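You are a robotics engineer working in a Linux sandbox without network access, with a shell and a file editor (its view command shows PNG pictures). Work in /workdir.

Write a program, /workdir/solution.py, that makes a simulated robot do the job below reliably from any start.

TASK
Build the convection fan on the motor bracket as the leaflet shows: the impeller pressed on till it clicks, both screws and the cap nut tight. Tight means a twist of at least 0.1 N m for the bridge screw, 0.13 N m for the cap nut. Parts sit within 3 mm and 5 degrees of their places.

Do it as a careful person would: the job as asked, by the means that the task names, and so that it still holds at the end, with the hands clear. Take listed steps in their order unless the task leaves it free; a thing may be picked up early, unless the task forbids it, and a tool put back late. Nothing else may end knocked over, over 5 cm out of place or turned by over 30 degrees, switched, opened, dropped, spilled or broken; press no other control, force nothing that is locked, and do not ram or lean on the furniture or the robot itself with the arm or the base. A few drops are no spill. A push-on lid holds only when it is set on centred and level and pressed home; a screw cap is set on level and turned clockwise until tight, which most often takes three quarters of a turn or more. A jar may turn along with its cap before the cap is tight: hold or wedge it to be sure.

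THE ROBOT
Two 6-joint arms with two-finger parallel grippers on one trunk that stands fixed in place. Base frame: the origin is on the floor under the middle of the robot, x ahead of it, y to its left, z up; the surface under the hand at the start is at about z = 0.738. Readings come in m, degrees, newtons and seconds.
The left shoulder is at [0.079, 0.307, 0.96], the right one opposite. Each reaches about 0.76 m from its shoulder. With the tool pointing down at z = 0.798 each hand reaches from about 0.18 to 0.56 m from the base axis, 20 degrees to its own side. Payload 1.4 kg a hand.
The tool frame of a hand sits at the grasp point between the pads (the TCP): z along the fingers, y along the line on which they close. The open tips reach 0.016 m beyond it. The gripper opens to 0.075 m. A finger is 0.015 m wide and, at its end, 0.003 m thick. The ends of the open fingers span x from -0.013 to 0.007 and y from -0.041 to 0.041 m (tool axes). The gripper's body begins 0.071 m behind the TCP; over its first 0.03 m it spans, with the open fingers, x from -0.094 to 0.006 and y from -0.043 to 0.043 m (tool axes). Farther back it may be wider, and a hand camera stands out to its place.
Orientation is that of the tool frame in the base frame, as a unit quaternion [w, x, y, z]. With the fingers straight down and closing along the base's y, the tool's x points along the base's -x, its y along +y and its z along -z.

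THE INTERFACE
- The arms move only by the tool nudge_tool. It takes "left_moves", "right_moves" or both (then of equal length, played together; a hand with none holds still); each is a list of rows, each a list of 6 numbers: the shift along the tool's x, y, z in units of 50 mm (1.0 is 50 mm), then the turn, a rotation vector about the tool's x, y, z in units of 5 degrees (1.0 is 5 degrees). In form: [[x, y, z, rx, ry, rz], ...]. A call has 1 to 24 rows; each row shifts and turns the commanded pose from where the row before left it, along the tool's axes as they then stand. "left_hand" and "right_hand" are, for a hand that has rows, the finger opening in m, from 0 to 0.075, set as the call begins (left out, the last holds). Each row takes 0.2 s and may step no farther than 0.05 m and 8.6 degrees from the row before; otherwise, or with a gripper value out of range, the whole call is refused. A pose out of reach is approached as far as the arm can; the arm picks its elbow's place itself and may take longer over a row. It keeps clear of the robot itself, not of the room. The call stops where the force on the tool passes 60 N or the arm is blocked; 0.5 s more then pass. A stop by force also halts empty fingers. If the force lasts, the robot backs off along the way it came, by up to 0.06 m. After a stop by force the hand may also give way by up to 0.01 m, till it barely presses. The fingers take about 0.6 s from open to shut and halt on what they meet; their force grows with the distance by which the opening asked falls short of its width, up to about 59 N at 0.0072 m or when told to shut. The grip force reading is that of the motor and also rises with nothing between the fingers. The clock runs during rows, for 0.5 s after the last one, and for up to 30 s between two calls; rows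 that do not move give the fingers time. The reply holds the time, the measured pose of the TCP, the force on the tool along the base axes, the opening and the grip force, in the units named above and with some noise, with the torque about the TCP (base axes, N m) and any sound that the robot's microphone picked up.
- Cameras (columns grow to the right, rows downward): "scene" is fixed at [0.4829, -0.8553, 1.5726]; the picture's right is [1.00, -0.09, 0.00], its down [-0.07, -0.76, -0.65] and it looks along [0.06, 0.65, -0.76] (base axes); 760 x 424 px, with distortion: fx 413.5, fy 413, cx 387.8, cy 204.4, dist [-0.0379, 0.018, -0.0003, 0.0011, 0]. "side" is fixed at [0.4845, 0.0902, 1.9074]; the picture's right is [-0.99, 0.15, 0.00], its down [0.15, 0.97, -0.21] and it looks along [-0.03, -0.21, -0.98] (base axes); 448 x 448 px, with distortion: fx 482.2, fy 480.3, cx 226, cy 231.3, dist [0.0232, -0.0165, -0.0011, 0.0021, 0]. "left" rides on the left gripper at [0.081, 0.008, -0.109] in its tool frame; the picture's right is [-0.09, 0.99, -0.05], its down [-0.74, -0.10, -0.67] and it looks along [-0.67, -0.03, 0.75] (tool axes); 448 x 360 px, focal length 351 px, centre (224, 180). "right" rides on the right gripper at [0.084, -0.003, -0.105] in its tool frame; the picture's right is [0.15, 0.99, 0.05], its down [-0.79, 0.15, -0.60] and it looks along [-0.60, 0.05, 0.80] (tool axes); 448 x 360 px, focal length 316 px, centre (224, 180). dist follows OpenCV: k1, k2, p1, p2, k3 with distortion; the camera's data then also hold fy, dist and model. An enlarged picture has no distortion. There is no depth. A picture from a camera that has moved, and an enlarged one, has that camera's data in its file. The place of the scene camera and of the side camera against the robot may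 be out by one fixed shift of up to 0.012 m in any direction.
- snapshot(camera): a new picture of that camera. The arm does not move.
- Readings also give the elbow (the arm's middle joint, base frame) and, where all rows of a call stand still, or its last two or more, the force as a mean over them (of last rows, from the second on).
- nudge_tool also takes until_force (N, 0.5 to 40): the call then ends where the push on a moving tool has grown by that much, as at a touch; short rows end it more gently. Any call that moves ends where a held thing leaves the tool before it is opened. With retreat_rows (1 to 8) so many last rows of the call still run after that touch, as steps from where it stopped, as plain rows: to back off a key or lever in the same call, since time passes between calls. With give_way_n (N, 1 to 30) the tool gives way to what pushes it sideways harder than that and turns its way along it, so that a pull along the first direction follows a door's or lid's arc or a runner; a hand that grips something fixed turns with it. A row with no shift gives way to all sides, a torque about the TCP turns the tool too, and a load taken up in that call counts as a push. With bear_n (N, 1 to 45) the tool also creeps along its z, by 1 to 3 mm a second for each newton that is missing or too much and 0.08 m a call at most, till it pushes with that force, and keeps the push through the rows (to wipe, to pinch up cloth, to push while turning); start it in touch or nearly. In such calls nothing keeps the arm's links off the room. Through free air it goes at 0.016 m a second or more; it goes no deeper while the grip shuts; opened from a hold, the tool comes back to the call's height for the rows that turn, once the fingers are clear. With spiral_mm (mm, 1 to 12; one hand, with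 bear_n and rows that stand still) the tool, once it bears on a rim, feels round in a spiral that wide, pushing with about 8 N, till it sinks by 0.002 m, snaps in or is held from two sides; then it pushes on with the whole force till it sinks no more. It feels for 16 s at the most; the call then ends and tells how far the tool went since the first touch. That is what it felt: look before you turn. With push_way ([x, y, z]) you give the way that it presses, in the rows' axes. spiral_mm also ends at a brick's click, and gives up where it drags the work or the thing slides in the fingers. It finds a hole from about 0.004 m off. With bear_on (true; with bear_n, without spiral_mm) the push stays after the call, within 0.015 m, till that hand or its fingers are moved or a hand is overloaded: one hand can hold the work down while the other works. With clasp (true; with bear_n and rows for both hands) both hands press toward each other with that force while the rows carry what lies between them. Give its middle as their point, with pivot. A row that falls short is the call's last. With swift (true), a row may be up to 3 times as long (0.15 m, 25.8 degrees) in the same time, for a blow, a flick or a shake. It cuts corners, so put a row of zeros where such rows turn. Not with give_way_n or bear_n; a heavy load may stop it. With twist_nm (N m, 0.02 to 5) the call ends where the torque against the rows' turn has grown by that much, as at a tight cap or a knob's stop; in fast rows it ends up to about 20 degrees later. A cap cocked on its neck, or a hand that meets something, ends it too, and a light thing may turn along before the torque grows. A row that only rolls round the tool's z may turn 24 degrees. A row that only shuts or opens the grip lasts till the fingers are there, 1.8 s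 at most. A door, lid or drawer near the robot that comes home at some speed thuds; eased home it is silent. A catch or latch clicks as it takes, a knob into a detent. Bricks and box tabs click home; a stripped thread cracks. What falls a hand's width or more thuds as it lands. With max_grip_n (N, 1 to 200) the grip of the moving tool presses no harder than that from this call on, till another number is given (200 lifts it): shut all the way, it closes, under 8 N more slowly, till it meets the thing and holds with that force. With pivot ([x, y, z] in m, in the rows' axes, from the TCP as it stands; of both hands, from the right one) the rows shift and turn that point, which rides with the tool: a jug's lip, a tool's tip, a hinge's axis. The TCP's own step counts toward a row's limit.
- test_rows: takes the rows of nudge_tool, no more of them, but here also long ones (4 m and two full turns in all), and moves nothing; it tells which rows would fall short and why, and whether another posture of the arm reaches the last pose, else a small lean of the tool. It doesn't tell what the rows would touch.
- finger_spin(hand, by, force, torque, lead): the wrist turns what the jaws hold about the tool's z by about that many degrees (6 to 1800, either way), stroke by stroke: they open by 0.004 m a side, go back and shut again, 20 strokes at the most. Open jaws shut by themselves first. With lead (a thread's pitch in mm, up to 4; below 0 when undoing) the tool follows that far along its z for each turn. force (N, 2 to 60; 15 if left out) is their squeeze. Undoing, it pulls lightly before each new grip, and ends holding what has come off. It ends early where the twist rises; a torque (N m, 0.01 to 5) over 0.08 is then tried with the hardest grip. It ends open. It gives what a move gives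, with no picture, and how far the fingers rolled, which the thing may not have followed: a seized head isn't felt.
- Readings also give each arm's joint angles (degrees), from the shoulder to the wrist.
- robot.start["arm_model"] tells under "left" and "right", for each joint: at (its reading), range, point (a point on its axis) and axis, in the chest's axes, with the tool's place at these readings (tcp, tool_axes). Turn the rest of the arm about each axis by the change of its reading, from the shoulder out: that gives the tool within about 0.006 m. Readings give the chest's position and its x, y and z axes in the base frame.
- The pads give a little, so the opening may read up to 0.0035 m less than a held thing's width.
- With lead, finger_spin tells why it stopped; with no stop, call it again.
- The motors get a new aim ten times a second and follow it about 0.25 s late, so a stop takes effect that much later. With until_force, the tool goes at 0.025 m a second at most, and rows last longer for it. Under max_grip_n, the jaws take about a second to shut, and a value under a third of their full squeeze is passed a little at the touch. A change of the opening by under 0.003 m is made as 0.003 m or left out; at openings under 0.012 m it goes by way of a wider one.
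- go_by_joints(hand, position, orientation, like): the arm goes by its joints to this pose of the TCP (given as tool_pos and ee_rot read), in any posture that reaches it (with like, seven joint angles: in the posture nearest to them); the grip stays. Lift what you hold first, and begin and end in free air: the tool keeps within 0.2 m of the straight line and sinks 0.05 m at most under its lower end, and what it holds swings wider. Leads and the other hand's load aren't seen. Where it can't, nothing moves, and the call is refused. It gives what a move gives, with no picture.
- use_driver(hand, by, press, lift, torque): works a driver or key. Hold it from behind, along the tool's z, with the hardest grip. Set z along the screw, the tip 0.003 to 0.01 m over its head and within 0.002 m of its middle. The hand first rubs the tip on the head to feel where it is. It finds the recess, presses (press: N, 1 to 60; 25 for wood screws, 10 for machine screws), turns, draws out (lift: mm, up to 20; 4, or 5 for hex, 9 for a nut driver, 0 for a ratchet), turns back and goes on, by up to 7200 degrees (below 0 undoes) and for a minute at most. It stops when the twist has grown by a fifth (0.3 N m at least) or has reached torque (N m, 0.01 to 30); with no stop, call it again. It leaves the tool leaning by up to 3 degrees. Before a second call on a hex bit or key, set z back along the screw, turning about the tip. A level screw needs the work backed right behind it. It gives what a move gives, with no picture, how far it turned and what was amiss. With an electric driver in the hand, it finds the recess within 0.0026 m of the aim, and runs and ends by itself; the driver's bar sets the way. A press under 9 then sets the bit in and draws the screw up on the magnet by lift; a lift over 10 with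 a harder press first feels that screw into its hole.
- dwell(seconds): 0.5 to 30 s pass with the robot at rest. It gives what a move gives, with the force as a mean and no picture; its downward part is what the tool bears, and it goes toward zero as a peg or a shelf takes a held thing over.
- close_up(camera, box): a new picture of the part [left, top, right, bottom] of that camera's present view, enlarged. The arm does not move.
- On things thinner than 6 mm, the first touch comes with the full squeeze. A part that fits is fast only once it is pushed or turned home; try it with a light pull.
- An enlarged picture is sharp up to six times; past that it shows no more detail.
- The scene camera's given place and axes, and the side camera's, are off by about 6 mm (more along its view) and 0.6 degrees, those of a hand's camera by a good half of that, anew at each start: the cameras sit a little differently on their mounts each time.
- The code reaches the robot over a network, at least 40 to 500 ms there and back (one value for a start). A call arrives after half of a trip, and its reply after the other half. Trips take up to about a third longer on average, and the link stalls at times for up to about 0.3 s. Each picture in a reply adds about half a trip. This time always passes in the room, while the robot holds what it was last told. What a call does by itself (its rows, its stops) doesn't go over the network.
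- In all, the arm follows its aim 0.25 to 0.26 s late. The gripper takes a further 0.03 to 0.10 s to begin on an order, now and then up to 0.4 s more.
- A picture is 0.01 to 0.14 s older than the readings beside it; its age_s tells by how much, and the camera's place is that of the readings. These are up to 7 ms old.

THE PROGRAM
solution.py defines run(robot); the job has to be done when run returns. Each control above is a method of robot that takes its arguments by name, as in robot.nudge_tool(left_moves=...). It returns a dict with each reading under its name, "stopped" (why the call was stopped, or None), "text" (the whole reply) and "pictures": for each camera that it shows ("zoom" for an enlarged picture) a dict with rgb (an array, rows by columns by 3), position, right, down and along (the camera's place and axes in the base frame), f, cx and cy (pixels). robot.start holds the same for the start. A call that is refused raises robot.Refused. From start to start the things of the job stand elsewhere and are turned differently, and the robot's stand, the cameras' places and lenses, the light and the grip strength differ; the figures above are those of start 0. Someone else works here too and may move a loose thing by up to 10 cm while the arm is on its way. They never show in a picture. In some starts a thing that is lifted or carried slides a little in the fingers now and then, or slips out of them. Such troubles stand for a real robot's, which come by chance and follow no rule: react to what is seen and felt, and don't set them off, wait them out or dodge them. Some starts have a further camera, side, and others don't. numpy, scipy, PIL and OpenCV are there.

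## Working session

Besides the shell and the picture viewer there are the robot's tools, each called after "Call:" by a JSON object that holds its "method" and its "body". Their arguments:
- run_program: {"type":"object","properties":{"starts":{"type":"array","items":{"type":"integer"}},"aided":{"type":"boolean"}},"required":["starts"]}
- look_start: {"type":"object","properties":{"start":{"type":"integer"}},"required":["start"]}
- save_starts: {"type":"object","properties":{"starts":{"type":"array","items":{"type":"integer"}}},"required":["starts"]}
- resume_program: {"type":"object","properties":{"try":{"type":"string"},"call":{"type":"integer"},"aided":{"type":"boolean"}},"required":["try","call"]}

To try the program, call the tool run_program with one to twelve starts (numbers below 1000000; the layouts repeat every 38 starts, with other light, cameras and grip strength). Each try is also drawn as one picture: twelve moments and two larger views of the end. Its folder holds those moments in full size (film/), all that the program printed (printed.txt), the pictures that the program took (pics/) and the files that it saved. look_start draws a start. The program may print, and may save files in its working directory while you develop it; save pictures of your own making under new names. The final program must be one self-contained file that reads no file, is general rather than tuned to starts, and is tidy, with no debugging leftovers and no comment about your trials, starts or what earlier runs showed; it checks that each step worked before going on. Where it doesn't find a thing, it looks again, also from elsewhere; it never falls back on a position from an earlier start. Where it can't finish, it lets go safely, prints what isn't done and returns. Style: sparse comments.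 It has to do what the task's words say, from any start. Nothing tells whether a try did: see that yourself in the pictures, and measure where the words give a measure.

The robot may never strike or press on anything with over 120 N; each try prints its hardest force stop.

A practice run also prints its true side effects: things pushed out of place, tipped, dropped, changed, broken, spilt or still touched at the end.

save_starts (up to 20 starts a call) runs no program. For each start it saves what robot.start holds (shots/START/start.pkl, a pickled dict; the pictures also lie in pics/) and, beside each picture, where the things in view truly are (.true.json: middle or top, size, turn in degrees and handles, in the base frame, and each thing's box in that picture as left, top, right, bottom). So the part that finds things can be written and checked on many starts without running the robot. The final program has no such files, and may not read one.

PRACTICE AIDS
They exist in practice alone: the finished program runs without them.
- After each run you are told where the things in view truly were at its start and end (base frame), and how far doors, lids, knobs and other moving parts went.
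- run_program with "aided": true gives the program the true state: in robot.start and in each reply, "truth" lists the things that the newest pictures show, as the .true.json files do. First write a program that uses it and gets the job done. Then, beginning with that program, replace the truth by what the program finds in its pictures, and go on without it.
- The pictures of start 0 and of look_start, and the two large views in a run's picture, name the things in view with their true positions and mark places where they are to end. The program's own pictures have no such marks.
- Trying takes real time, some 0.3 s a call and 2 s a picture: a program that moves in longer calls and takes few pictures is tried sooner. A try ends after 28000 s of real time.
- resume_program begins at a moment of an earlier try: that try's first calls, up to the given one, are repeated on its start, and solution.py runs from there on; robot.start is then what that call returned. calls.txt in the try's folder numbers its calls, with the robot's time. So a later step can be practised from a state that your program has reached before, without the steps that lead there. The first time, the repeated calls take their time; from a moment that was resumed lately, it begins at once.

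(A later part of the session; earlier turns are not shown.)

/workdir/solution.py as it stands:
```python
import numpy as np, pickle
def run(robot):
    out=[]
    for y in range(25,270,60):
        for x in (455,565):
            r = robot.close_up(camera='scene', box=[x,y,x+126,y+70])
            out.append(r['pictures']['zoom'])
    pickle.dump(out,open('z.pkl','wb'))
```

View /workdir/pics/leaf.png

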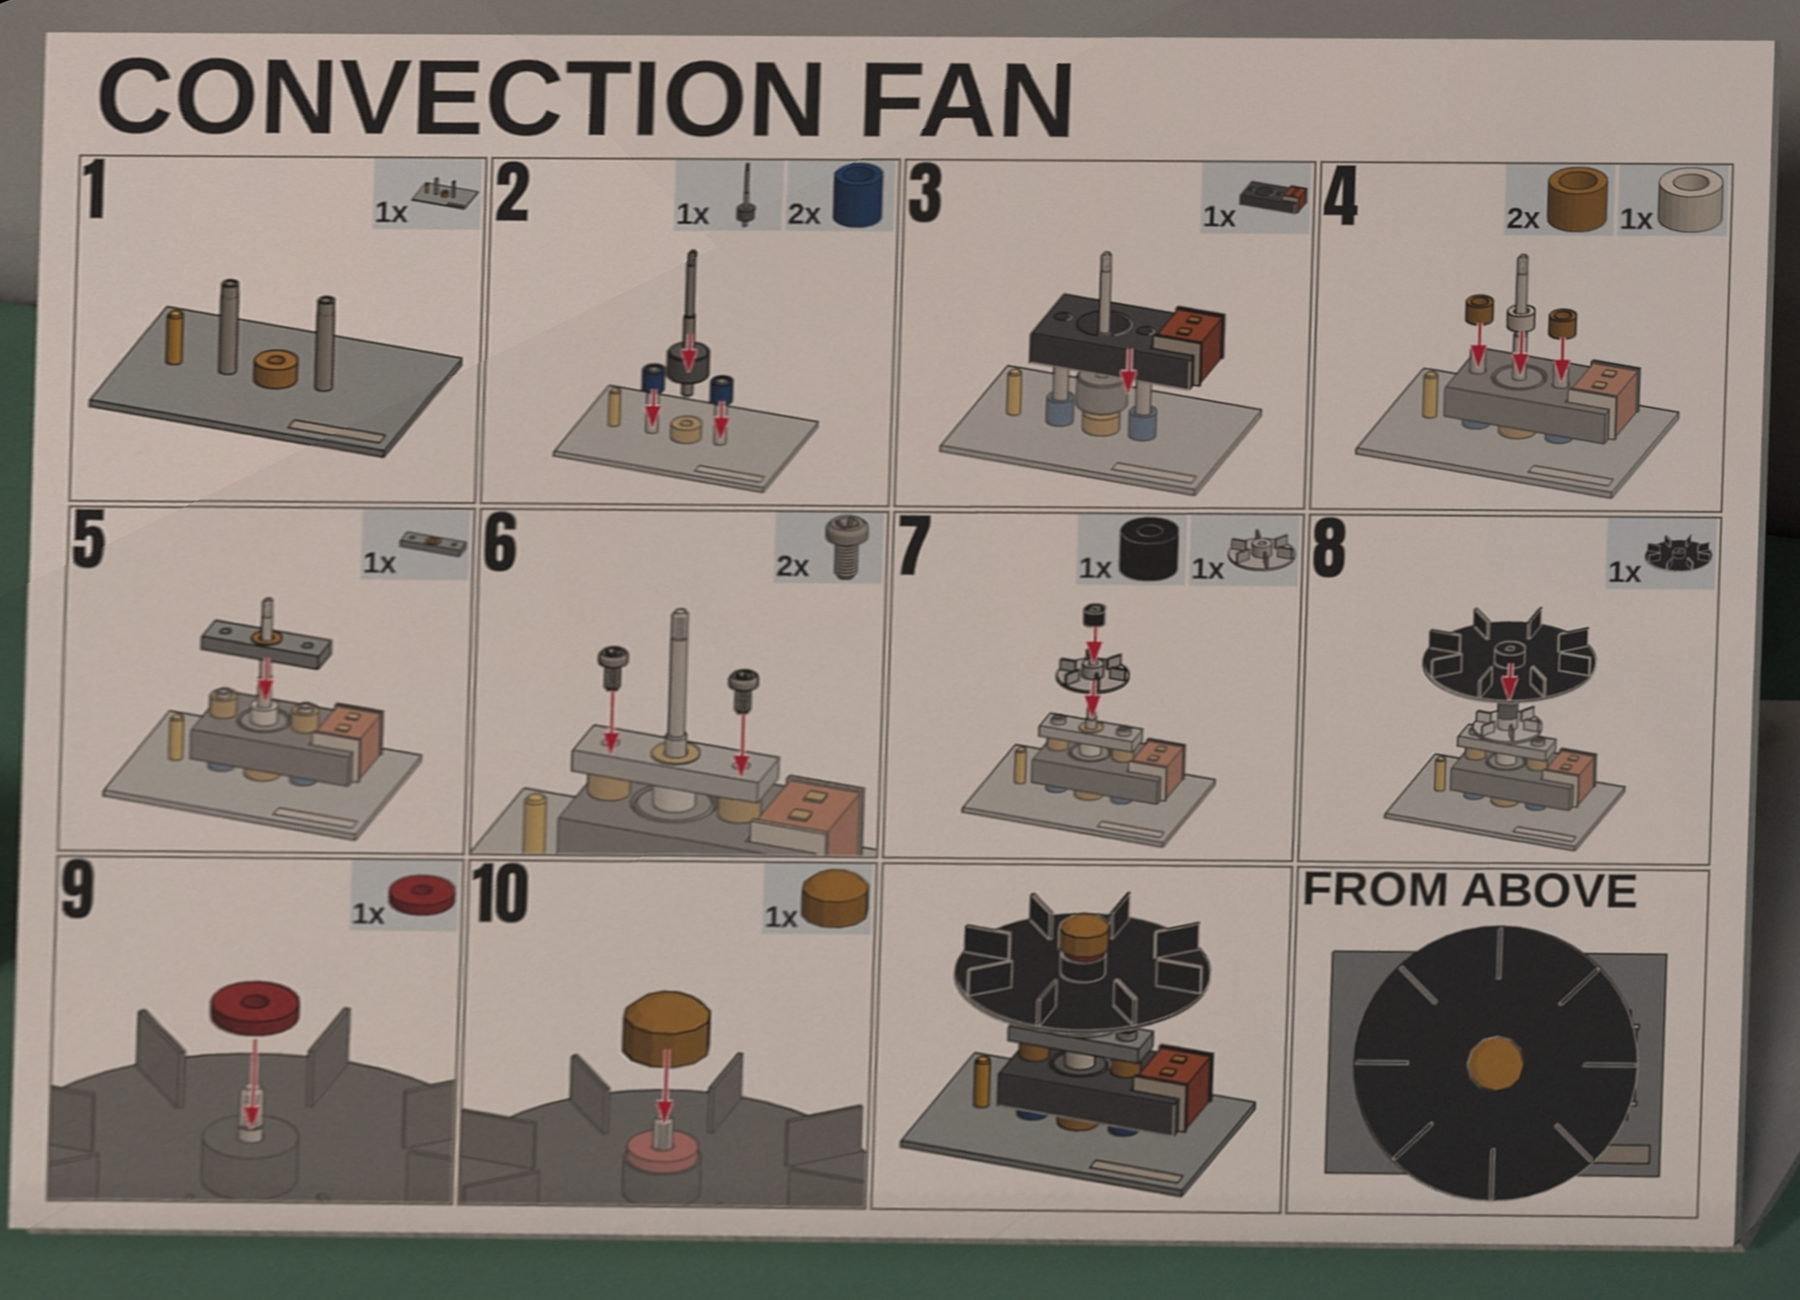

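```bash
mkdir -p /workdir/dev; cd /workdir; cat > dev/base0.py <<'EOF'
import numpy as np, pickle, cv2, time
from scipy.spatial.transform import Rotation as Rot
def rv(v): return Rot.from_rotvec(v).as_matrix()
def lg(R): return Rot.from_matrix(R).as_rotvec()
def quat(q): return Rot.from_quat([q[1],q[2],q[3],q[0]]).as_matrix()
DOWN=np.diag([-1.,1,-1])
def ori(yaw,tilt=0,side=0):
    return rv([0,0,np.radians(yaw)])@rv([0,-np.radians(tilt),0])@rv([np.radians(side),0,0])@DOWN
LOG=[]
class Arm:
    def __init__(s,robot,side):
        s.robot=robot; s.side=side; s.r=robot.start
        s.cp,s.cR=s.p.copy(),s.R.copy()
    @property
    def p(s): return np.array(s.r[s.side+'_tool_pos'])
    @property
    def R(s): return quat(s.r[s.side+'_ee_rot'])
    def rows(s,p,R,step=.03,ang=7,n=None):
        d=np.array(p)-s.cp; w=lg(s.cR.T@R)
        n=n or int(max(1,np.ceil(np.linalg.norm(d)/step),np.ceil(np.degrees(np.linalg.norm(w))/ang)))
        out=[]
        for i in range(n):
            out.append(list(s.cR.T@d/n/.05)+list(np.degrees(w)/n/5))
            s.cp=s.cp+d/n; s.cR=s.cR@rv(w/n)
        return [[float(x) for x in r] for r in out]
    def send(s,rows,hand=None,tag='',**kw):
        for i in range(0,len(rows),24):
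            a={s.side+'_moves':rows[i:i+24]}
            if hand is not None: a[s.side+'_hand']=hand
            s.r=s.robot.nudge_tool(**a,**kw)
        s.show(tag)
        return s.r
    def show(s,tag):
        r=s.r
        print(tag,'t',r['t'],'p',s.p,'err',np.round((s.p-s.cp)*1e3,1),np.round(np.degrees(lg(s.R@s.cR.T)),2),'F',r[s.side+'_contact_force'],r[s.side+'_wrist_torque'],'q',r[s.side+'_joint angles'],'w',r[s.side+'_grip_width'],r[s.side+'_grasp_force'],r['stopped'])
        LOG.append((tag,s.side,s.cp.copy(),s.cR.copy(),{k:v for k,v in r.items() if k!='pictures'}))
    def go(s,p,R=None,hand=None,tag='',step=.03,still=0,**kw):
        return s.send(s.rows(p,s.cR if R is None else R,step)+[[0.]*6]*still,hand,tag,**kw)
EOF
cat > dev/e1.py <<'EOF'
def run(robot):
    A=Arm(robot,'right')
    t0=time.time()
    r=A.send([[0.]*6],tag='zero'); print(r['text'], list(r), list(r['pictures']), time.time()-t0)
    A.send([[0.]*6],tag='zero')
    print(robot.test_rows(right_moves=[[-10.,0,0,0,0,0]]))
    print(robot.test_rows(right_moves=[[0.,0,0,0,0,0]]))
    A.go([.42,-.2,.88],ori(0),tag='go')
    for i in range(3): A.send([[0.]*6]*2,tag='zero')
    for ax in range(3):
        for sg in (1,-1):
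            for i in range(7):
                d=np.zeros(3); d[ax]=sg*.001
                A.go(A.cp+d,tag=f'step{ax} {sg}')
    print(time.time()-t0)
    r=robot.snapshot(camera='right'); print(r['text'],list(r)); print(time.time()-t0)
    r=robot.close_up(camera='right',box=[150,100,300,220]); print(r['text'],list(r)); print(time.time()-t0)
    r=robot.dwell(seconds=1); print(r['text'],list(r)); print(time.time()-t0)
EOF
cat dev/base0.py dev/e1.py > solution.py; python3 -c "import torch" ; python3 -c "import numba"; python3 -c "import matplotlib";python3 -c "import sklearn"; which gcc g++ cc; python3 --version
```

```text
Python 3.13.15
Traceback (most recent call last):
  File "<string>", line 1, in <module>
    import torch
ModuleNotFoundError: No module named 'torch'
Traceback (most recent call last):
  File "<string>", line 1, in <module>
    import numba
ModuleNotFoundError: No module named 'numba'
Traceback (most recent call last):
  File "<string>", line 1, in <module>
    import matplotlib
ModuleNotFoundError: No module named 'matplotlib'
Traceback (most recent call last):
  File "<string>", line 1, in <module>
    import sklearn
ModuleNotFoundError: No module named 'sklearn'
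which: no gcc in (/usr/local/sbin:/usr/local/bin:/usr/sbin:/usr/bin:/sbin:/bin)
which: no g++ in (/usr/local/sbin:/usr/local/bin:/usr/sbin:/usr/bin:/sbin:/bin)
which: no cc in (/usr/local/sbin:/usr/local/bin:/usr/sbin:/usr/bin:/sbin:/bin)
```

Call:
{"method": "run_program", "body": {"starts": [0], "aided": true}}

```text
start 0: the program ran to its end; ended at 52 s after 53 calls; force stops 0; side effects: none; picture: runs/005_start0/film.png
truly, at the start (base frame, m): motor bracket middle [0.546, -0.127, 0.767], turned -72.0 degrees; long spacer middle [0.493, 0.082, 0.746], turned 104.0 degrees; short spacer middle [0.377, -0.242, 0.744], turned 11.0 degrees; long spacer middle [0.523, -0.279, 0.746], turned 89.0 degrees; short spacer middle [0.457, 0.065, 0.744], turned 1.0 degrees; motor rotor middle [0.639, -0.097, 0.797], turned -1.0 degrees; motor stator middle [0.523, 0.006, 0.752], turned -168.0 degrees; thrust bush middle [0.438, 0.032, 0.743], turned -1.0 degrees; bearing bridge middle [0.414, -0.326, 0.742], turned 54.0 degrees; cooling disc middle [0.605, -0.359, 0.744], turned -142.0 degrees; shaft collar middle [0.535, -0.328, 0.744], turned 39.0 degrees; fiber washer middle [0.421, 0.094, 0.753], turned 72.0 degrees; bridge screw middle [0.383, 0.206, 0.742], turned 58.0 degrees; bridge screw middle [0.438, 0.132, 0.742], turned 173.0 degrees; fan impeller middle [0.612, -0.513, 0.747], turned -79.0 degrees; cap nut middle [0.406, -0.173, 0.746], turned 96.0 degrees
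truly, at the end (base frame, m): motor bracket middle [0.546, -0.127, 0.767], turned -72.0 degrees; long spacer middle [0.493, 0.082, 0.746], turned 104.0 degrees; short spacer middle [0.377, -0.242, 0.744], turned 11.0 degrees; long spacer middle [0.523, -0.279, 0.746], turned 89.0 degrees; short spacer middle [0.457, 0.065, 0.744], turned 1.0 degrees; motor rotor middle [0.639, -0.097, 0.797], turned -1.0 degrees; motor stator middle [0.523, 0.006, 0.752], turned -168.0 degrees; thrust bush middle [0.438, 0.032, 0.743], turned -1.0 degrees; bearing bridge middle [0.414, -0.326, 0.742], turned 54.0 degrees; cooling disc middle [0.605, -0.359, 0.744], turned -142.0 degrees; shaft collar middle [0.535, -0.328, 0.744], turned 39.0 degrees; fiber washer middle [0.421, 0.094, 0.753], turned 72.0 degrees; bridge screw middle [0.383, 0.206, 0.742], turned 58.0 degrees; bridge screw middle [0.438, 0.132, 0.742], turned 173.0 degrees; fan impeller middle [0.612, -0.513, 0.747], turned -79.0 degrees; cap nut middle [0.406, -0.173, 0.746], turned 96.0 degrees
-0.11] F [1.0, -0.1, 0.5] [0.03, 0.0, 0.04] q [14.0, 35.0, 0.0, 80.9, 64.3, 89.5, 14.1] w 0.0749 0.0 None
step2 -1 t 45.7 p [ 0.4207 -0.1974  0.8832] err [ 0.7  2.6 -0.8] [ 0.34  0.34 -0.11] F [0.4, 0.0, 0.3] [-0.01, 0.03, 0.03] q [14.0, 35.0, 0.0, 80.9, 64.3, 89.5, 14.1] w 0.0749 0.1 None
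step2 -1 t 46.7 p [ 0.4208 -0.1974  0.8831] err [0.8 2.6 0.1] [ 0.34  0.23 -0.11] F [1.2, 0.4, -0.8] [-0.01, 0.02, 0.02] q [14.0, 35.0, 0.0, 80.9, 64.2, 89.5, 14.1] w 0.0749 0.0 None
step2 -1 t 47.7 p [ 0.4208 -0.1973  0.8831] err [0.8 2.7 1.1] [ 0.46  0.23 -0.11] F [0.3, -0.7, -0.1] [0.03, 0.0, -0.01] q [14.0, 35.0, 0.0, 80.9, 64.2, 89.5, 14.1] w 0.0749 0.1 None
step2 -1 t 48.7 p [ 0.4208 -0.1973  0.883 ] err [0.8 2.7 2. ] [ 0.46  0.23 -0.11] F [1.1, 0.5, 0.1] [0.07, 0.02, -0.02] q [14.0, 35.0, 0.0, 80.9, 64.2, 89.5, 14.1] w 0.0749 0.0 None
step2 -1 t 49.7 p [ 0.4209 -0.1973  0.883 ] err [0.9 2.7 3. ] [ 0.46  0.23 -0.11] F [1.3, 1.3, 0.7] [-0.01, 0.01, 0.0] q [14.0, 35.0, 0.0, 80.9, 64.2, 89.5, 14.1] w 0.0749 0.2 None
24.791520595550537
taken ['stopped', 'text', 'taken', 'truth', 'pictures']
25.195993423461914
2.99 times; it has an f, cx and cy of its own ['stopped', 'text', '2.99 times; it has an f, cx and cy of its own', 'truth', 'pictures']
25.56845211982727
t: 52.3
left_tool_pos: [0.2933, 0.4084, 0.9733]
left_ee_rot: [-0.011, -0.007, 1.0, 0.002]
left_contact_force: [-0.2, -0.5, -0.3]
left_mean force: [-0.07, 0.11, 0.0]
left_wrist_torque: [0.0, 0.02, 0.0]
left_grip_width: 0.0749
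left_grasp_force: 0.1
left_joint angles: [-21.1, 6.6, 0.0, 99.3, 75.2, 90.6, -20.3]
left_elbow: [0.107, 0.3179, 1.222]
right_tool_pos: [0.4209, -0.1973, 0.883]
right_ee_rot: [-0.002, 0.001, 1.0, 0.004]
right_contact_force: [2.2, 0.7, 0.8]
right_mean force: [1.23, 0.37, 0.47]
right_wrist_torque: [0.01, 0.03, 0.0]
right_grip_width: 0.0749
right_grasp_force: 0.1
right_joint angles: [14.0, 35.0, 0.0, 80.9, 64.2, 89.5, 14.1]
right_elbow: [0.2262, -0.2581, 1.1758]
chest position: [-0.0, 0.0002, 0.9599]
chest axes: [[1.0, 0.0, 0.0], [0.0, 1.0, 0.0], [0.0, 0.0, 1.0]] ['stopped', 'text', 't', 'left_tool_pos', 'left_ee_rot', 'left_contact_force', 'left_mean force', 'left_wrist_torque', 'left_grip_width', 'left_grasp_force', 'left_joint angles', 'left_elbow', 'right_tool_pos', 'right_ee_rot', 'right_contact_force', 'right_mean force', 'right_wrist_torque', 'right_grip_width', 'right_grasp_force', 'right_joint angles', 'right_elbow', 'chest position', 'chest axes', 'truth', 'pictures']
26.33271884918213
```

```bash
cd /workdir; cat $(ls -d runs/* | tail -1)/printed.txt | cut -c1-600
```

```text
zero t 0.9 p [ 0.3373 -0.2454  1.0043] err [0. 0. 0.] [0. 0. 0.] F [-0.9, 0.4, -0.1] [0.05, -0.02, -0.01] q [9.3, 12.1, 0.0, 85.7, 82.3, 89.3, 9.0] w 0.0749 0.0 None
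t: 0.9
left_tool_pos: [0.2933, 0.4084, 0.9733]
left_ee_rot: [-0.011, -0.007, 1.0, 0.002]
left_contact_force: [0.7, -0.1, -0.4]
left_mean force: [-0.33, -0.11, 0.19]
left_wrist_torque: [-0.01, 0.01, -0.03]
left_grip_width: 0.0749
left_grasp_force: 0.1
left_joint angles: [-21.1, 6.6, 0.0, 99.3, 75.2, 90.6, -20.3]
left_elbow: [0.107, 0.3179, 1.222]
right_tool_pos: [0.3373, -0.2454, 1.0043]
right_ee_rot: [-0.002, -0.003, 1.0, 0.006]
right_contact_force: [-0.9, 0.4, -0.1]
right_mean force: [-0.07, 0.15, -0.17]
right_wrist_torque: [0.05, -0.02, -0.01]
right_grip_width: 0.0749
right_grasp_force: 0.0
right_joint angles: [9.3, 12.1, 0.0, 85.7, 82.3, 89.3, 9.0]
right_elbow: [0.134, -0.288, 1.2179]
right joints allow a turn about the tool's z of: [110.0, -130.0]
chest position: [-0.0, 0.0002, 0.9599]
chest axes: [[1.0, 0.0, 0.0], [0.0, 1.0, 0.0], [0.0, 0.0, 1.0]] ['stopped', 'text', 't', 'left_tool_pos', 'left_ee_rot', 'left_contact_force', 'left_mean force', 'left_wrist_torque', 'left_grip_width', 'left_grasp_force', 'left_joint angles', 'left_elbow', 'right_tool_pos', 'right_ee_rot', 'right_contact_force', 'right_mean force', 'right_wrist_torque', 'right_grip_width', 'right_grasp_force', 'right_joint angles', 'right_elbow', "right joints allow a turn about the tool's z of", 'chest position', 'chest axes', 'truth', 'pictures'] [] 0.4193871021270752
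zero t 1.9 p [ 0.3373 -0.2454  1.0043] err [0. 0. 0.] [0. 0. 0.] F [-0.3, -0.3, 0.9] [0.01, -0.01, -0.02] q [9.3, 12.1, 0.0, 85.7, 82.3, 89.3, 9.0] w 0.0749 0.0 None
{'stopped': None, 'text': 'right hand would fall short: row 1 (row 1: joint 4 at its end (1 is at the shoulder); short by 0.431 m and 0.0 degrees; no clear posture reaches the last pose from here)', 'right hand would fall short': 'row 1 (row 1: joint 4 at its end (1 is at the shoulder); short by 0.431 m and 0.0 degrees; no clear posture reaches the last pose from here)', 'truth': [{'name': 'motor bracket', 'centre': [0.546, -0.127, 0.767], 'size': [0.16, 0.11, 0.058], 'yaw': -72.0, 'tilt': 0, 'foot_top_z': [0.738, 0.796]}, {'name': 'long spacer', 'centre': [0.493, 0.082, 0.746], 'size': [0.016
{'stopped': None, 'text': 'every row is in reach', 'every row is in reach': '', 'truth': [{'name': 'motor bracket', 'centre': [0.546, -0.127, 0.767], 'size': [0.16, 0.11, 0.058], 'yaw': -72.0, 'tilt': 0, 'foot_top_z': [0.738, 0.796]}, {'name': 'long spacer', 'centre': [0.493, 0.082, 0.746], 'size': [0.016, 0.016, 0.016], 'yaw': 104.0, 'tilt': 0, 'foot_top_z': [0.738, 0.754]}, {'name': 'short spacer', 'centre': [0.377, -0.242, 0.744], 'size': [0.016, 0.016, 0.012], 'yaw': 11.0, 'tilt': 0, 'foot_top_z': [0.738, 0.75]}, {'name': 'long spacer', 'centre': [0.523, -0.279, 0.746], 'size': [0.016, 0.0
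go t 4.4 p [ 0.4105 -0.2033  0.8836] err [-9.5 -3.3  3.6] [0.23 1.49 0.46] F [-2.4, -0.7, -1.1] [0.01, 0.03, 0.05] q [13.6, 33.7, 0.0, 83.1, 64.6, 89.5, 13.1] w 0.0749 0.0 None
zero t 5.6 p [ 0.4125 -0.2029  0.8836] err [-7.5 -2.9  3.6] [0.34 1.03 0.34] F [-2.1, -1.4, -0.5] [0.04, 0.05, -0.01] q [13.6, 33.7, 0.0, 83.0, 64.2, 89.5, 13.3] w 0.0749 0.0 None
zero t 6.8 p [ 0.4125 -0.2029  0.8836] err [-7.5 -2.9  3.6] [0.34 1.03 0.34] F [-3.1, -1.4, -0.8] [0.01, 0.03, 0.04] q [13.6, 33.7, 0.0, 83.0, 64.2, 89.5, 13.3] w 0.0749 0.0 None
zero t 8.0 p [ 0.4125 -0.2029  0.8836] err [-7.5 -2.9  3.6] [0.34 1.03 0.34] F [-2.8, -0.5, 0.4] [0.04, 0.04, 0.04] q [13.6, 33.7, 0.0, 83.0, 64.2, 89.5, 13.3] w 0.0749 0.0 None
step0 1 t 9.0 p [ 0.4139 -0.2025  0.8842] err [-7.1 -2.5  4.2] [0.34 0.8  0.34] F [-3.5, -1.4, -0.8] [-0.02, 0.02, 0.04] q [13.6, 33.7, 0.0, 82.8, 64.2, 89.5, 13.3] w 0.0749 0.0 None
step0 1 t 9.9 p [ 0.4161 -0.2019  0.8844] err [-5.9 -1.9  4.4] [0.34 0.57 0.34] F [-2.1, -1.2, 0.2] [-0.01, 0.03, -0.01] q [13.6, 34.1, 0.0, 82.2, 64.2, 89.5, 13.3] w 0.0749 0.0 None
step0 1 t 10.9 p [ 0.4181 -0.2013  0.8846] err [-4.9 -1.3  4.6] [0.34 0.46 0.34] F [-2.9, -1.5, -0.1] [0.02, 0.02, 0.03] q [13.6, 34.3, 0.0, 81.7, 64.3, 89.5, 13.3] w 0.0749 0.2 None
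step0 1 t 11.9 p [ 0.4194 -0.2012  0.8848] err [-4.6 -1.2  4.8] [0.46 0.23 0.34] F [-1.9, -0.7, -0.4] [0.0, 0.01, 0.05] q [13.6, 34.5, 0.0, 81.4, 64.3, 89.5, 13.3] w 0.0749 0.0 None
step0 1 t 12.9 p [ 0.4194 -0.2012  0.8848] err [-5.6 -1.2  4.8] [0.46 0.23 0.34] F [-2.1, -1.1, -1.0] [0.04, 0.01, 0.03] q [13.6, 34.5, 0.0, 81.4, 64.3, 89.5, 13.3] w 0.0749 0.1 None
step0 1 t 13.9 p [ 0.4217 -0.2006  0.8848] err [-4.3 -0.6  4.8] [ 0.46 -0.    0.34] F [-3.4, -0.7, -0.6] [0.03, 0.0, 0.02] q [13.6, 34.7, 0.0, 80.8, 64.3, 89.5, 13.3] w 0.0749 0.1 None
step0 1 t 14.9 p [ 0.4229 -0.2004  0.884 ] err [-4.1 -0.4  4. ] [ 0.46 -0.    0.34] F [-3.5, -0.8, -0.4] [0.02, -0.02, -0.02] q [13.6, 35.1, 0.0, 80.5, 64.3, 89.5, 13.3] w 0.0749 0.0 None
step0 -1 t 15.9 p [ 0.4228 -0.2003  0.884 ] err [-3.2 -0.3  4. ] [ 0.46 -0.    0.34] F [-2.0, -0.9, -0.2] [0.01, 0.01, 0.05] q [13.6, 35.1, 0.0, 80.6, 64.3, 89.5, 13.3] w 0.0749 0.1 None
step0 -1 t 16.9 p [ 0.4229 -0.2004  0.884 ] err [-2.1 -0.4  4. ] [ 0.46 -0.    0.34] F [-2.0, 0.6, 0.0] [0.05, 0.01, -0.01] q [13.6, 35.0, 0.0, 80.6, 64.3, 89.5, 13.3] w 0.0749 0.1 None
step0 -1 t 17.9 p [ 0.4229 -0.2003  0.884 ] err [-1.1 -0.3  4. ] [ 0.46 -0.    0.34] F [-0.4, 0.0, -1.3] [0.02, 0.03, 0.01] q [13.6, 35.0, 0.0, 80.6, 64.2, 89.5, 13.3] w 0.0749 0.2 None
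step0 -1 t 18.9 p [ 0.4228 -0.2003  0.884 ] err [-0.2 -0.3  4. ] [ 0.46 -0.    0.34] F [1.4, -0.2, 1.0] [0.0, 0.03, 0.03] q [13.6, 35.0, 0.0, 80.6, 64.2, 89.5, 13.3] w 0.0749 0.1 None
step0 -1 t 19.9 p [ 0.4228 -0.2002  0.8841] err [ 0.8 -0.2  4.1] [ 0.46 -0.    0.34] F [0.6, -0.2, 0.3] [0.01, 0.03, 0.03] q [13.6, 35.0, 0.0, 80.6, 64.2, 89.5, 13.3] w 0.0749 0.0 None
step0 -1 t 20.9 p [ 0.4228 -0.2002  0.8841] err [ 1.8 -0.2  4.1] [ 0.46 -0.    0.34] F [0.7, -0.4, -0.2] [0.02, 0.03, 0.01] q [13.6, 35.0, 0.0, 80.6, 64.2, 89.5, 13.3] w 0.0749 0.0 None
step0 -1 t 21.9 p [ 0.4219 -0.2001  0.8836] err [ 1.9 -0.1  3.6] [0.46 0.11 0.23] F [1.0, -1.2, 0.7] [-0.01, 0.03, 0.0] q [13.7, 35.0, 0.0, 80.8, 64.2, 89.5, 13.4] w 0.0749 0.0 None
step1 1 t 22.9 p [ 0.4216 -0.1996  0.8835] err [ 1.6 -0.6  3.5] [0.46 0.11 0.23] F [1.9, -0.4, 0.5] [-0.01, 0.02, -0.01] q [13.7, 35.0, 0.0, 80.8, 64.2, 89.5, 13.5] w 0.0749 0.0 None
step1 1 t 23.9 p [ 0.4213 -0.1991  0.8835] err [ 1.3 -1.1  3.5] [0.46 0.11 0.23] F [1.5, -0.5, 1.1] [-0.01, -0.03, 0.03] q [13.8, 35.0, 0.0, 80.8, 64.2, 89.5, 13.6] w 0.0749 0.1 None
step1 1 t 24.9 p [ 0.4212 -0.1976  0.8833] err [ 1.2 -0.6  3.3] [0.46 0.11 0.23] F [1.1, 0.5, 1.4] [0.01, 0.06, 0.03] q [14.0, 35.0, 0.0, 80.8, 64.2, 89.5, 13.8] w 0.0749 0.1 None
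step1 1 t 25.9 p [ 0.4211 -0.1974  0.8833] err [ 1.1 -1.4  3.3] [0.46 0.11 0.23] F [0.1, -0.5, 0.6] [0.03, 0.02, -0.02] q [14.0, 35.0, 0.0, 80.8, 64.2, 89.5, 13.9] w 0.0749 0.0 None
step1 1 t 26.9 p [ 0.4209 -0.1966  0.8834] err [ 0.9 -1.6  3.4] [0.46 0.23 0.23] F [0.3, -0.2, -0.2] [-0.01, 0.02, 0.01] q [14.1, 35.0, 0.0, 80.8, 64.2, 89.5, 14.0] w 0.0749 0.0 None
step1 1 t 27.9 p [ 0.4207 -0.1959  0.8836] err [ 0.7 -1.9  3.6] [0.46 0.23 0.23] F [0.4, -1.0, 0.4] [0.04, 0.02, 0.01] q [14.2, 35.0, 0.0, 80.8, 64.2, 89.5, 14.1] w 0.0749 0.1 None
step1 1 t 28.9 p [ 0.4206 -0.1951  0.8832] err [ 0.6 -2.1  3.2] [0.46 0.23 0.23] F [0.1, 0.6, 0.5] [0.03, 0.08, 0.04] q [14.4, 35.0, 0.0, 80.8, 64.2, 89.5, 14.2] w 0.0749 0.1 None
step1 -1 t 29.9 p [ 0.4206 -0.1951  0.8832] err [ 0.6 -1.1  3.2] [0.46 0.23 0.23] F [1.0, 0.1, 0.8] [0.01, -0.04, 0.03] q [14.4, 35.0, 0.0, 80.8, 64.2, 89.5, 14.2] w 0.0749 0.0 None
step1 -1 t 30.9 p [ 0.4206 -0.1952  0.8832] err [ 0.6 -0.2  3.2] [0.46 0.11 0.23] F [0.9, 0.5, 0.3] [-0.01, 0.03, 0.0] q [14.3, 35.0, 0.0, 80.8, 64.2, 89.5, 14.2] w 0.0749 0.0 None
step1 -1 t 31.8 p [ 0.4206 -0.1953  0.8832] err [0.6 0.7 3.2] [0.46 0.11 0.23] F [1.1, -0.1, 0.8] [0.03, 0.0, 0.01] q [14.3, 35.0, 0.0, 80.8, 64.2, 89.5, 14.2] w 0.0749 0.0 None
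step1 -1 t 32.9 p [ 0.4206 -0.196   0.8833] err [0.6 1.  3.3] [0.46 0.11 0.11] F [1.0, -0.8, 0.7] [0.05, 0.02, 0.04] q [14.2, 35.0, 0.0, 80.8, 64.2, 89.5, 14.2] w 0.0749 0.0 None
step1 -1 t 33.9 p [ 0.4207 -0.1963  0.8833] err [0.7 1.7 3.3] [0.46 0.11 0.11] F [0.5, 0.3, 0.3] [0.05, 0.01, -0.01] q [14.2, 35.0, 0.0, 80.8, 64.2, 89.5, 14.1] w 0.0749 0.1 None
step1 -1 t 34.8 p [ 0.4208 -0.1966  0.8834] err [0.8 2.4 3.4] [0.46 0.23 0.  ] F [1.4, 1.7, 0.8] [0.01, 0.05, -0.01] q [14.1, 35.0, 0.0, 80.9, 64.2, 89.5, 14.1] w 0.0749 0.0 None
step1 -1 t 35.8 p [ 0.4205 -0.1971  0.8831] err [0.5 2.9 3.1] [ 0.46  0.23 -0.11] F [0.4, 0.6, 0.5] [0.04, 0.04, 0.01] q [14.1, 35.0, 0.0, 80.9, 64.2, 89.5, 14.1] w 0.0749 0.1 None
step2 1 t 36.8 p [ 0.4205 -0.1971  0.8831] err [0.5 2.9 2.1] [0.46 0.23 0.  ] F [0.9, 1.0, 0.2] [0.01, -0.01, -0.02] q [14.1, 35.0, 0.0, 80.9, 64.2, 89.5, 14.1] w 0.0749 0.0 None
step2 1 t 37.8 p [ 0.4208 -0.1973  0.8831] err [0.8 2.7 1.1] [ 0.46  0.23 -0.11] F [0.5, 0.1, 0.0] [0.05, 0.0, 0.03] q [14.1, 35.0, 0.0, 80.9, 64.2, 89.5, 14.1] w 0.0749 0.0 None
step2 1 t 38.8 p [ 0.4208 -0.1973  0.8831] err [0.8 2.7 0.1] [ 0.34  0.23 -0.11] F [0.5, -0.1, 0.2] [0.02, 0.01, 0.01] q [14.0, 35.0, 0.0, 80.9, 64.2, 89.5, 14.1] w 0.0749 0.1 None
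step2 1 t 39.8 p [ 0.4207 -0.1974  0.8832] err [ 0.7  2.6 -0.8] [ 0.34  0.34 -0.11] F [0.4, 1.0, 0.5] [0.02, 0.04, -0.02] q [14.0, 35.0, 0.0, 80.9, 64.3, 89.5, 14.1] w 0.0749 0.1 None
step2 1 t 40.8 p [ 0.4206 -0.1974  0.8832] err [ 0.6  2.6 -1.8] [ 0.34  0.34 -0.11] F [1.3, 0.0, 0.9] [0.02, 0.0, 0.0] q [14.0, 35.0, 0.0, 80.9, 64.3, 89.5, 14.1] w 0.0749 0.0 None
step2 1 t 41.7 p [ 0.4206 -0.1974  0.8832] err [ 0.6  2.6 -2.8] [ 0.34  0.34 -0.11] F [-0.2, 0.0, 1.1] [0.05, 0.01, 0.01] q [14.0, 35.0, 0.0, 80.9, 64.3, 89.5, 14.1] w 0.0749 0.1 None
step2 1 t 42.7 p [ 0.4204 -0.1975  0.8833] err [ 0.4  2.5 -3.7] [ 0.34  0.34 -0.11] F [-0.7, -0.5, 0.3] [0.04, 0.0, 0.02] q [14.0, 35.0, 0.0, 80.9, 64.4, 89.5, 14.1] w 0.0749 0.0 None
step2 -1 t 43.7 p [ 0.4205 -0.1974  0.8833] err [ 0.5  2.6 -2.7] [ 0.34  0.34 -0.11] F [0.5, 0.3, -0.2] [-0.01, 0.0, -0.01] q [14.0, 35.0, 0.0, 80.9, 64.3, 89.5, 14.1] w 0.0749 0.1 None
step2 -1 t 44.7 p [ 0.4206 -0.1974  0.8832] err [ 0.6  2.6 -1.8] [ 0.34  0.34 -0.11] F [1.0, -0.1, 0.5] [0.03, 0.0, 0.04] q [14.0, 35.0, 0.0, 80.9, 64.3, 89.5, 14.1] w 0.0749 0.0 None
step2 -1 t 45.7 p [ 0.4207 -0.1974  0.8832] err [ 0.7  2.6 -0.8] [ 0.34  0.34 -0.11] F [0.4, 0.0, 0.3] [-0.01, 0.03, 0.03] q [14.0, 35.0, 0.0, 80.9, 64.3, 89.5, 14.1] w 0.0749 0.1 None
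step2 -1 t 46.7 p [ 0.4208 -0.1974  0.8831] err [0.8 2.6 0.1] [ 0.34  0.23 -0.11] F [1.2, 0.4, -0.8] [-0.01, 0.02, 0.02] q [14.0, 35.0, 0.0, 80.9, 64.2, 89.5, 14.1] w 0.0749 0.0 None
step2 -1 t 47.7 p [ 0.4208 -0.1973  0.8831] err [0.8 2.7 1.1] [ 0.46  0.23 -0.11] F [0.3, -0.7, -0.1] [0.03, 0.0, -0.01] q [14.0, 35.0, 0.0, 80.9, 64.2, 89.5, 14.1] w 0.0749 0.1 None
step2 -1 t 48.7 p [ 0.4208 -0.1973  0.883 ] err [0.8 2.7 2. ] [ 0.46  0.23 -0.11] F [1.1, 0.5, 0.1] [0.07, 0.02, -0.02] q [14.0, 35.0, 0.0, 80.9, 64.2, 89.5, 14.1] w 0.0749 0.0 None
step2 -1 t 49.7 p [ 0.4209 -0.1973  0.883 ] err [0.9 2.7 3. ] [ 0.46  0.23 -0.11] F [1.3, 1.3, 0.7] [-0.01, 0.01, 0.0] q [14.0, 35.0, 0.0, 80.9, 64.2, 89.5, 14.1] w 0.0749 0.2 None
24.791520595550537
taken ['stopped', 'text', 'taken', 'truth', 'pictures']
25.195993423461914
2.99 times; it has an f, cx and cy of its own ['stopped', 'text', '2.99 times; it has an f, cx and cy of its own', 'truth', 'pictures']
25.56845211982727
t: 52.3
left_tool_pos: [0.2933, 0.4084, 0.9733]
left_ee_rot: [-0.011, -0.007, 1.0, 0.002]
left_contact_force: [-0.2, -0.5, -0.3]
left_mean force: [-0.07, 0.11, 0.0]
left_wrist_torque: [0.0, 0.02, 0.0]
left_grip_width: 0.0749
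left_grasp_force: 0.1
left_joint angles: [-21.1, 6.6, 0.0, 99.3, 75.2, 90.6, -20.3]
left_elbow: [0.107, 0.3179, 1.222]
right_tool_pos: [0.4209, -0.1973, 0.883]
right_ee_rot: [-0.002, 0.001, 1.0, 0.004]
right_contact_force: [2.2, 0.7, 0.8]
right_mean force: [1.23, 0.37, 0.47]
right_wrist_torque: [0.01, 0.03, 0.0]
right_grip_width: 0.0749
right_grasp_force: 0.1
right_joint angles: [14.0, 35.0, 0.0, 80.9, 64.2, 89.5, 14.1]
right_elbow: [0.2262, -0.2581, 1.1758]
chest position: [-0.0, 0.0002, 0.9599]
chest axes: [[1.0, 0.0, 0.0], [0.0, 1.0, 0.0], [0.0, 0.0, 1.0]] ['stopped', 'text', 't', 'left_tool_pos', 'left_ee_rot', 'left_contact_force', 'left_mean force', 'left_wrist_torque', 'left_grip_width', 'left_grasp_force', 'left_joint angles', 'left_elbow', 'right_tool_pos', 'right_ee_rot', 'right_contact_force', 'right_mean force', 'right_wrist_torque', 'right_grip_width', 'right_grasp_force', 'right_joint angles', 'right_elbow', 'chest position', 'chest axes', 'truth', 'pictures']
26.33271884918213
```

```bash
cd /workdir; cat > /tmp/k.py <<'EOF'
import sys; sys.path.insert(0,'dev')
from base0 import *
np.set_printoptions(suppress=True,precision=4,linewidth=200)
for s in (0,1,2,5,9):
    st=pickle.load(open(f'shots/{s}/start.pkl','rb'))
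    print(s,st['chest position'],st['chest axes'])
    for side in('left','right'):
        m=st['arm_model'][side]
        at=np.radians(m['at']); P=np.array(m['point']); A=np.array(m['axis']); tcp=np.array(m['tcp']); R=np.array(m['tool_axes']).T
        q=np.radians([0,0,0,90,0,90,0])
        for j in range(7):
            if j==2: continue
            T=rv(A[j]/np.linalg.norm(A[j])*(q[j]-at[j])); o=P[j].copy()
            P[j+1:]=(P[j+1:]-o)@T.T+o; A[j+1:]=A[j+1:]@T.T; tcp=T@(tcp-o)+o; R=T@R
        print(side,P[[0,1,3,4,5,6]].ravel(),tcp,R.ravel())
        c=st['pictures'][side]; R=np.array(m['tool_axes']).T
        print('   cam',R.T@(c['position']-np.array(st[side+'_tool_pos'])),R.T@c['right'],R.T@c['along'],c['f'], 'tcp diff',np.array(m['tcp'])+st['chest position']-st[side+'_tool_pos'])
print(A)
EOF
python3 /tmp/k.py
```

```text
0 [-0.0, 0.0002, 0.9599] [[1.0, 0.0, 0.0], [0.0, 1.0, 0.0], [0.0, 0.0, 1.0]]
left [ 0.06    0.3    -0.0409  0.08    0.3     0.      0.08    0.3     0.264   0.325   0.2999  0.324   0.3991  0.3     0.3635  0.4343  0.3     0.324 ] [0.5653 0.2999 0.28  ] [ 0.      0.0001  1.     -0.      1.     -0.     -1.     -0.     -0.    ]
   cam [ 0.0822  0.0094 -0.1081] [-0.0955  0.9944 -0.0458] [-0.6662 -0.0296  0.7452] 350.6 tcp diff [ 0.      0.0003 -0.    ]
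right [ 0.06   -0.3    -0.0409  0.08   -0.2999 -0.      0.08   -0.3     0.264   0.325  -0.2999  0.324   0.399  -0.3     0.3635  0.4343 -0.3     0.3241] [ 0.5653 -0.2999  0.2801] [-0.0001  0.0001  1.      0.0001  1.     -0.     -1.      0.     -0.    ]
   cam [ 0.0831 -0.0025 -0.1043] [0.1515 0.9872 0.0495] [-0.5981  0.0517  0.7998] 316.4 tcp diff [0.     0.0002 0.    ]
1 [0.0001, 0.0001, 0.96] [[1.0, 0.0004, 0.0], [-0.0004, 1.0, 0.0], [0.0, 0.0, 1.0]]
left [ 0.06    0.3    -0.0409  0.08    0.3     0.      0.0799  0.3     0.264   0.325   0.3     0.324   0.399   0.3     0.3635  0.4343  0.2999  0.3241] [0.5653 0.3    0.28  ] [ 0.0001 -0.0001  1.      0.0001  1.      0.0001 -1.      0.      0.0001]
   cam [ 0.0817  0.0079 -0.1093] [-0.1279  0.9886 -0.0802] [-0.6074 -0.0141  0.7943] 327.8 tcp diff [ 0.0002  0.     -0.0001]
right [ 0.06   -0.3    -0.0409  0.08   -0.3     0.      0.0799 -0.3     0.264   0.325  -0.3     0.324   0.3989 -0.3     0.3635  0.4343 -0.3     0.324 ] [ 0.5652 -0.3001  0.28  ] [ 0.0001  0.      1.      0.      1.     -0.     -1.     -0.      0.0002]
   cam [ 0.0819 -0.0129 -0.1043] [0.1398 0.9888 0.0536] [-0.5889  0.0395  0.8072] 344.8 tcp diff [ 0.0001 -0.0001 -0.0001]
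2 [0.0, -0.0002, 0.96] [[1.0, 0.0, 0.0], [0.0, 1.0, 0.0], [0.0, 0.0, 1.0]]
left [ 0.06    0.3    -0.0409  0.08    0.3     0.      0.08    0.3     0.264   0.325   0.3     0.324   0.3989  0.3     0.3635  0.4342  0.3     0.324 ] [0.5652 0.3    0.2801] [ 0.0001  0.      1.      0.0001  1.      0.     -1.      0.0001  0.0001]
   cam [ 0.0819  0.0064 -0.106 ] [-0.0149  0.9979  0.0631] [-0.623  -0.0586  0.78  ] 306.2 tcp diff [ 0.0001 -0.0001 -0.    ]
right [ 0.06   -0.3    -0.0409  0.08   -0.2999  0.      0.08   -0.3     0.264   0.3251 -0.3     0.324   0.399  -0.3     0.3634  0.4344 -0.3     0.3239] [ 0.5653 -0.3     0.2799] [ 0.     -0.      1.      0.0001  1.      0.     -1.      0.0001 -0.    ]
   cam [ 0.0872 -0.0064 -0.1099] [0.0214 0.9998 0.0019] [-0.5958  0.0112  0.8031] 380.1 tcp diff [ 0.     -0.0003  0.    ]
5 [0.0, -0.0, 0.96] [[1.0, 0.0, 0.0], [0.0, 1.0, 0.0], [0.0, 0.0, 1.0]]
left [ 0.06    0.3    -0.0409  0.0801  0.3     0.      0.08    0.3     0.264   0.3251  0.3     0.3239  0.399   0.3     0.3634  0.4344  0.3     0.3239] [0.5653 0.3    0.2799] [-0.0001 -0.0001  1.     -0.      1.      0.0001 -1.     -0.     -0.0001]
   cam [ 0.0824  0.0039 -0.1076] [-0.1257  0.992  -0.0011] [-0.668  -0.0837  0.7394] 309.6 tcp diff [ 0.      0.0001 -0.0001]
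right [ 0.06   -0.3    -0.0409  0.08   -0.3     0.      0.08   -0.3     0.264   0.325  -0.3     0.324   0.3991 -0.3     0.3635  0.4343 -0.3     0.324 ] [ 0.5654 -0.3001  0.28  ] [-0.0002  0.0001  1.      0.      1.     -0.0001 -1.      0.0001 -0.0001]
   cam [ 0.089  -0.0099 -0.1099] [ 0.1113  0.9933 -0.0273] [-0.5934  0.0886  0.8001] 318.7 tcp diff [-0.0002  0.0001  0.0001]
9 [0.0002, -0.0001, 0.96] [[1.0, -0.0002, 0.0], [0.0002, 1.0, 0.0], [0.0, 0.0, 1.0]]
left [ 0.06    0.3    -0.0409  0.08    0.3     0.      0.0801  0.3     0.264   0.325   0.2999  0.3239  0.399   0.3     0.3635  0.4343  0.2999  0.3239] [0.5653 0.3    0.2799] [-0.0001  0.      1.     -0.0001  1.     -0.0001 -1.      0.     -0.0002]
   cam [ 0.0885  0.0044 -0.1103] [-0.0424  0.999   0.0103] [-0.6074 -0.034   0.7937] 335.6 tcp diff [0.0002 0.     0.0002]
right [ 0.06   -0.3    -0.0409  0.08   -0.2999  0.      0.0799 -0.3     0.264   0.3249 -0.3     0.324   0.3989 -0.3     0.3636  0.4342 -0.2999  0.3241] [ 0.5652 -0.3     0.28  ] [ 0.0001  0.0001  1.      0.      1.     -0.0001 -1.0001  0.0001  0.0002]
   cam [ 0.0822 -0.0108 -0.1046] [0.1378 0.9878 0.0738] [-0.5787  0.0199  0.8155] 361.8 tcp diff [0.0004 0.     0.0001]
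[[ 0.      0.      1.    ]
 [-0.      1.      0.    ]
 [ 0.      0.      0.    ]
 [-0.      1.      0.    ]
 [-0.      1.      0.    ]
 [ 0.0001  0.     -1.    ]
 [ 1.     -0.0001  0.0002]]
```

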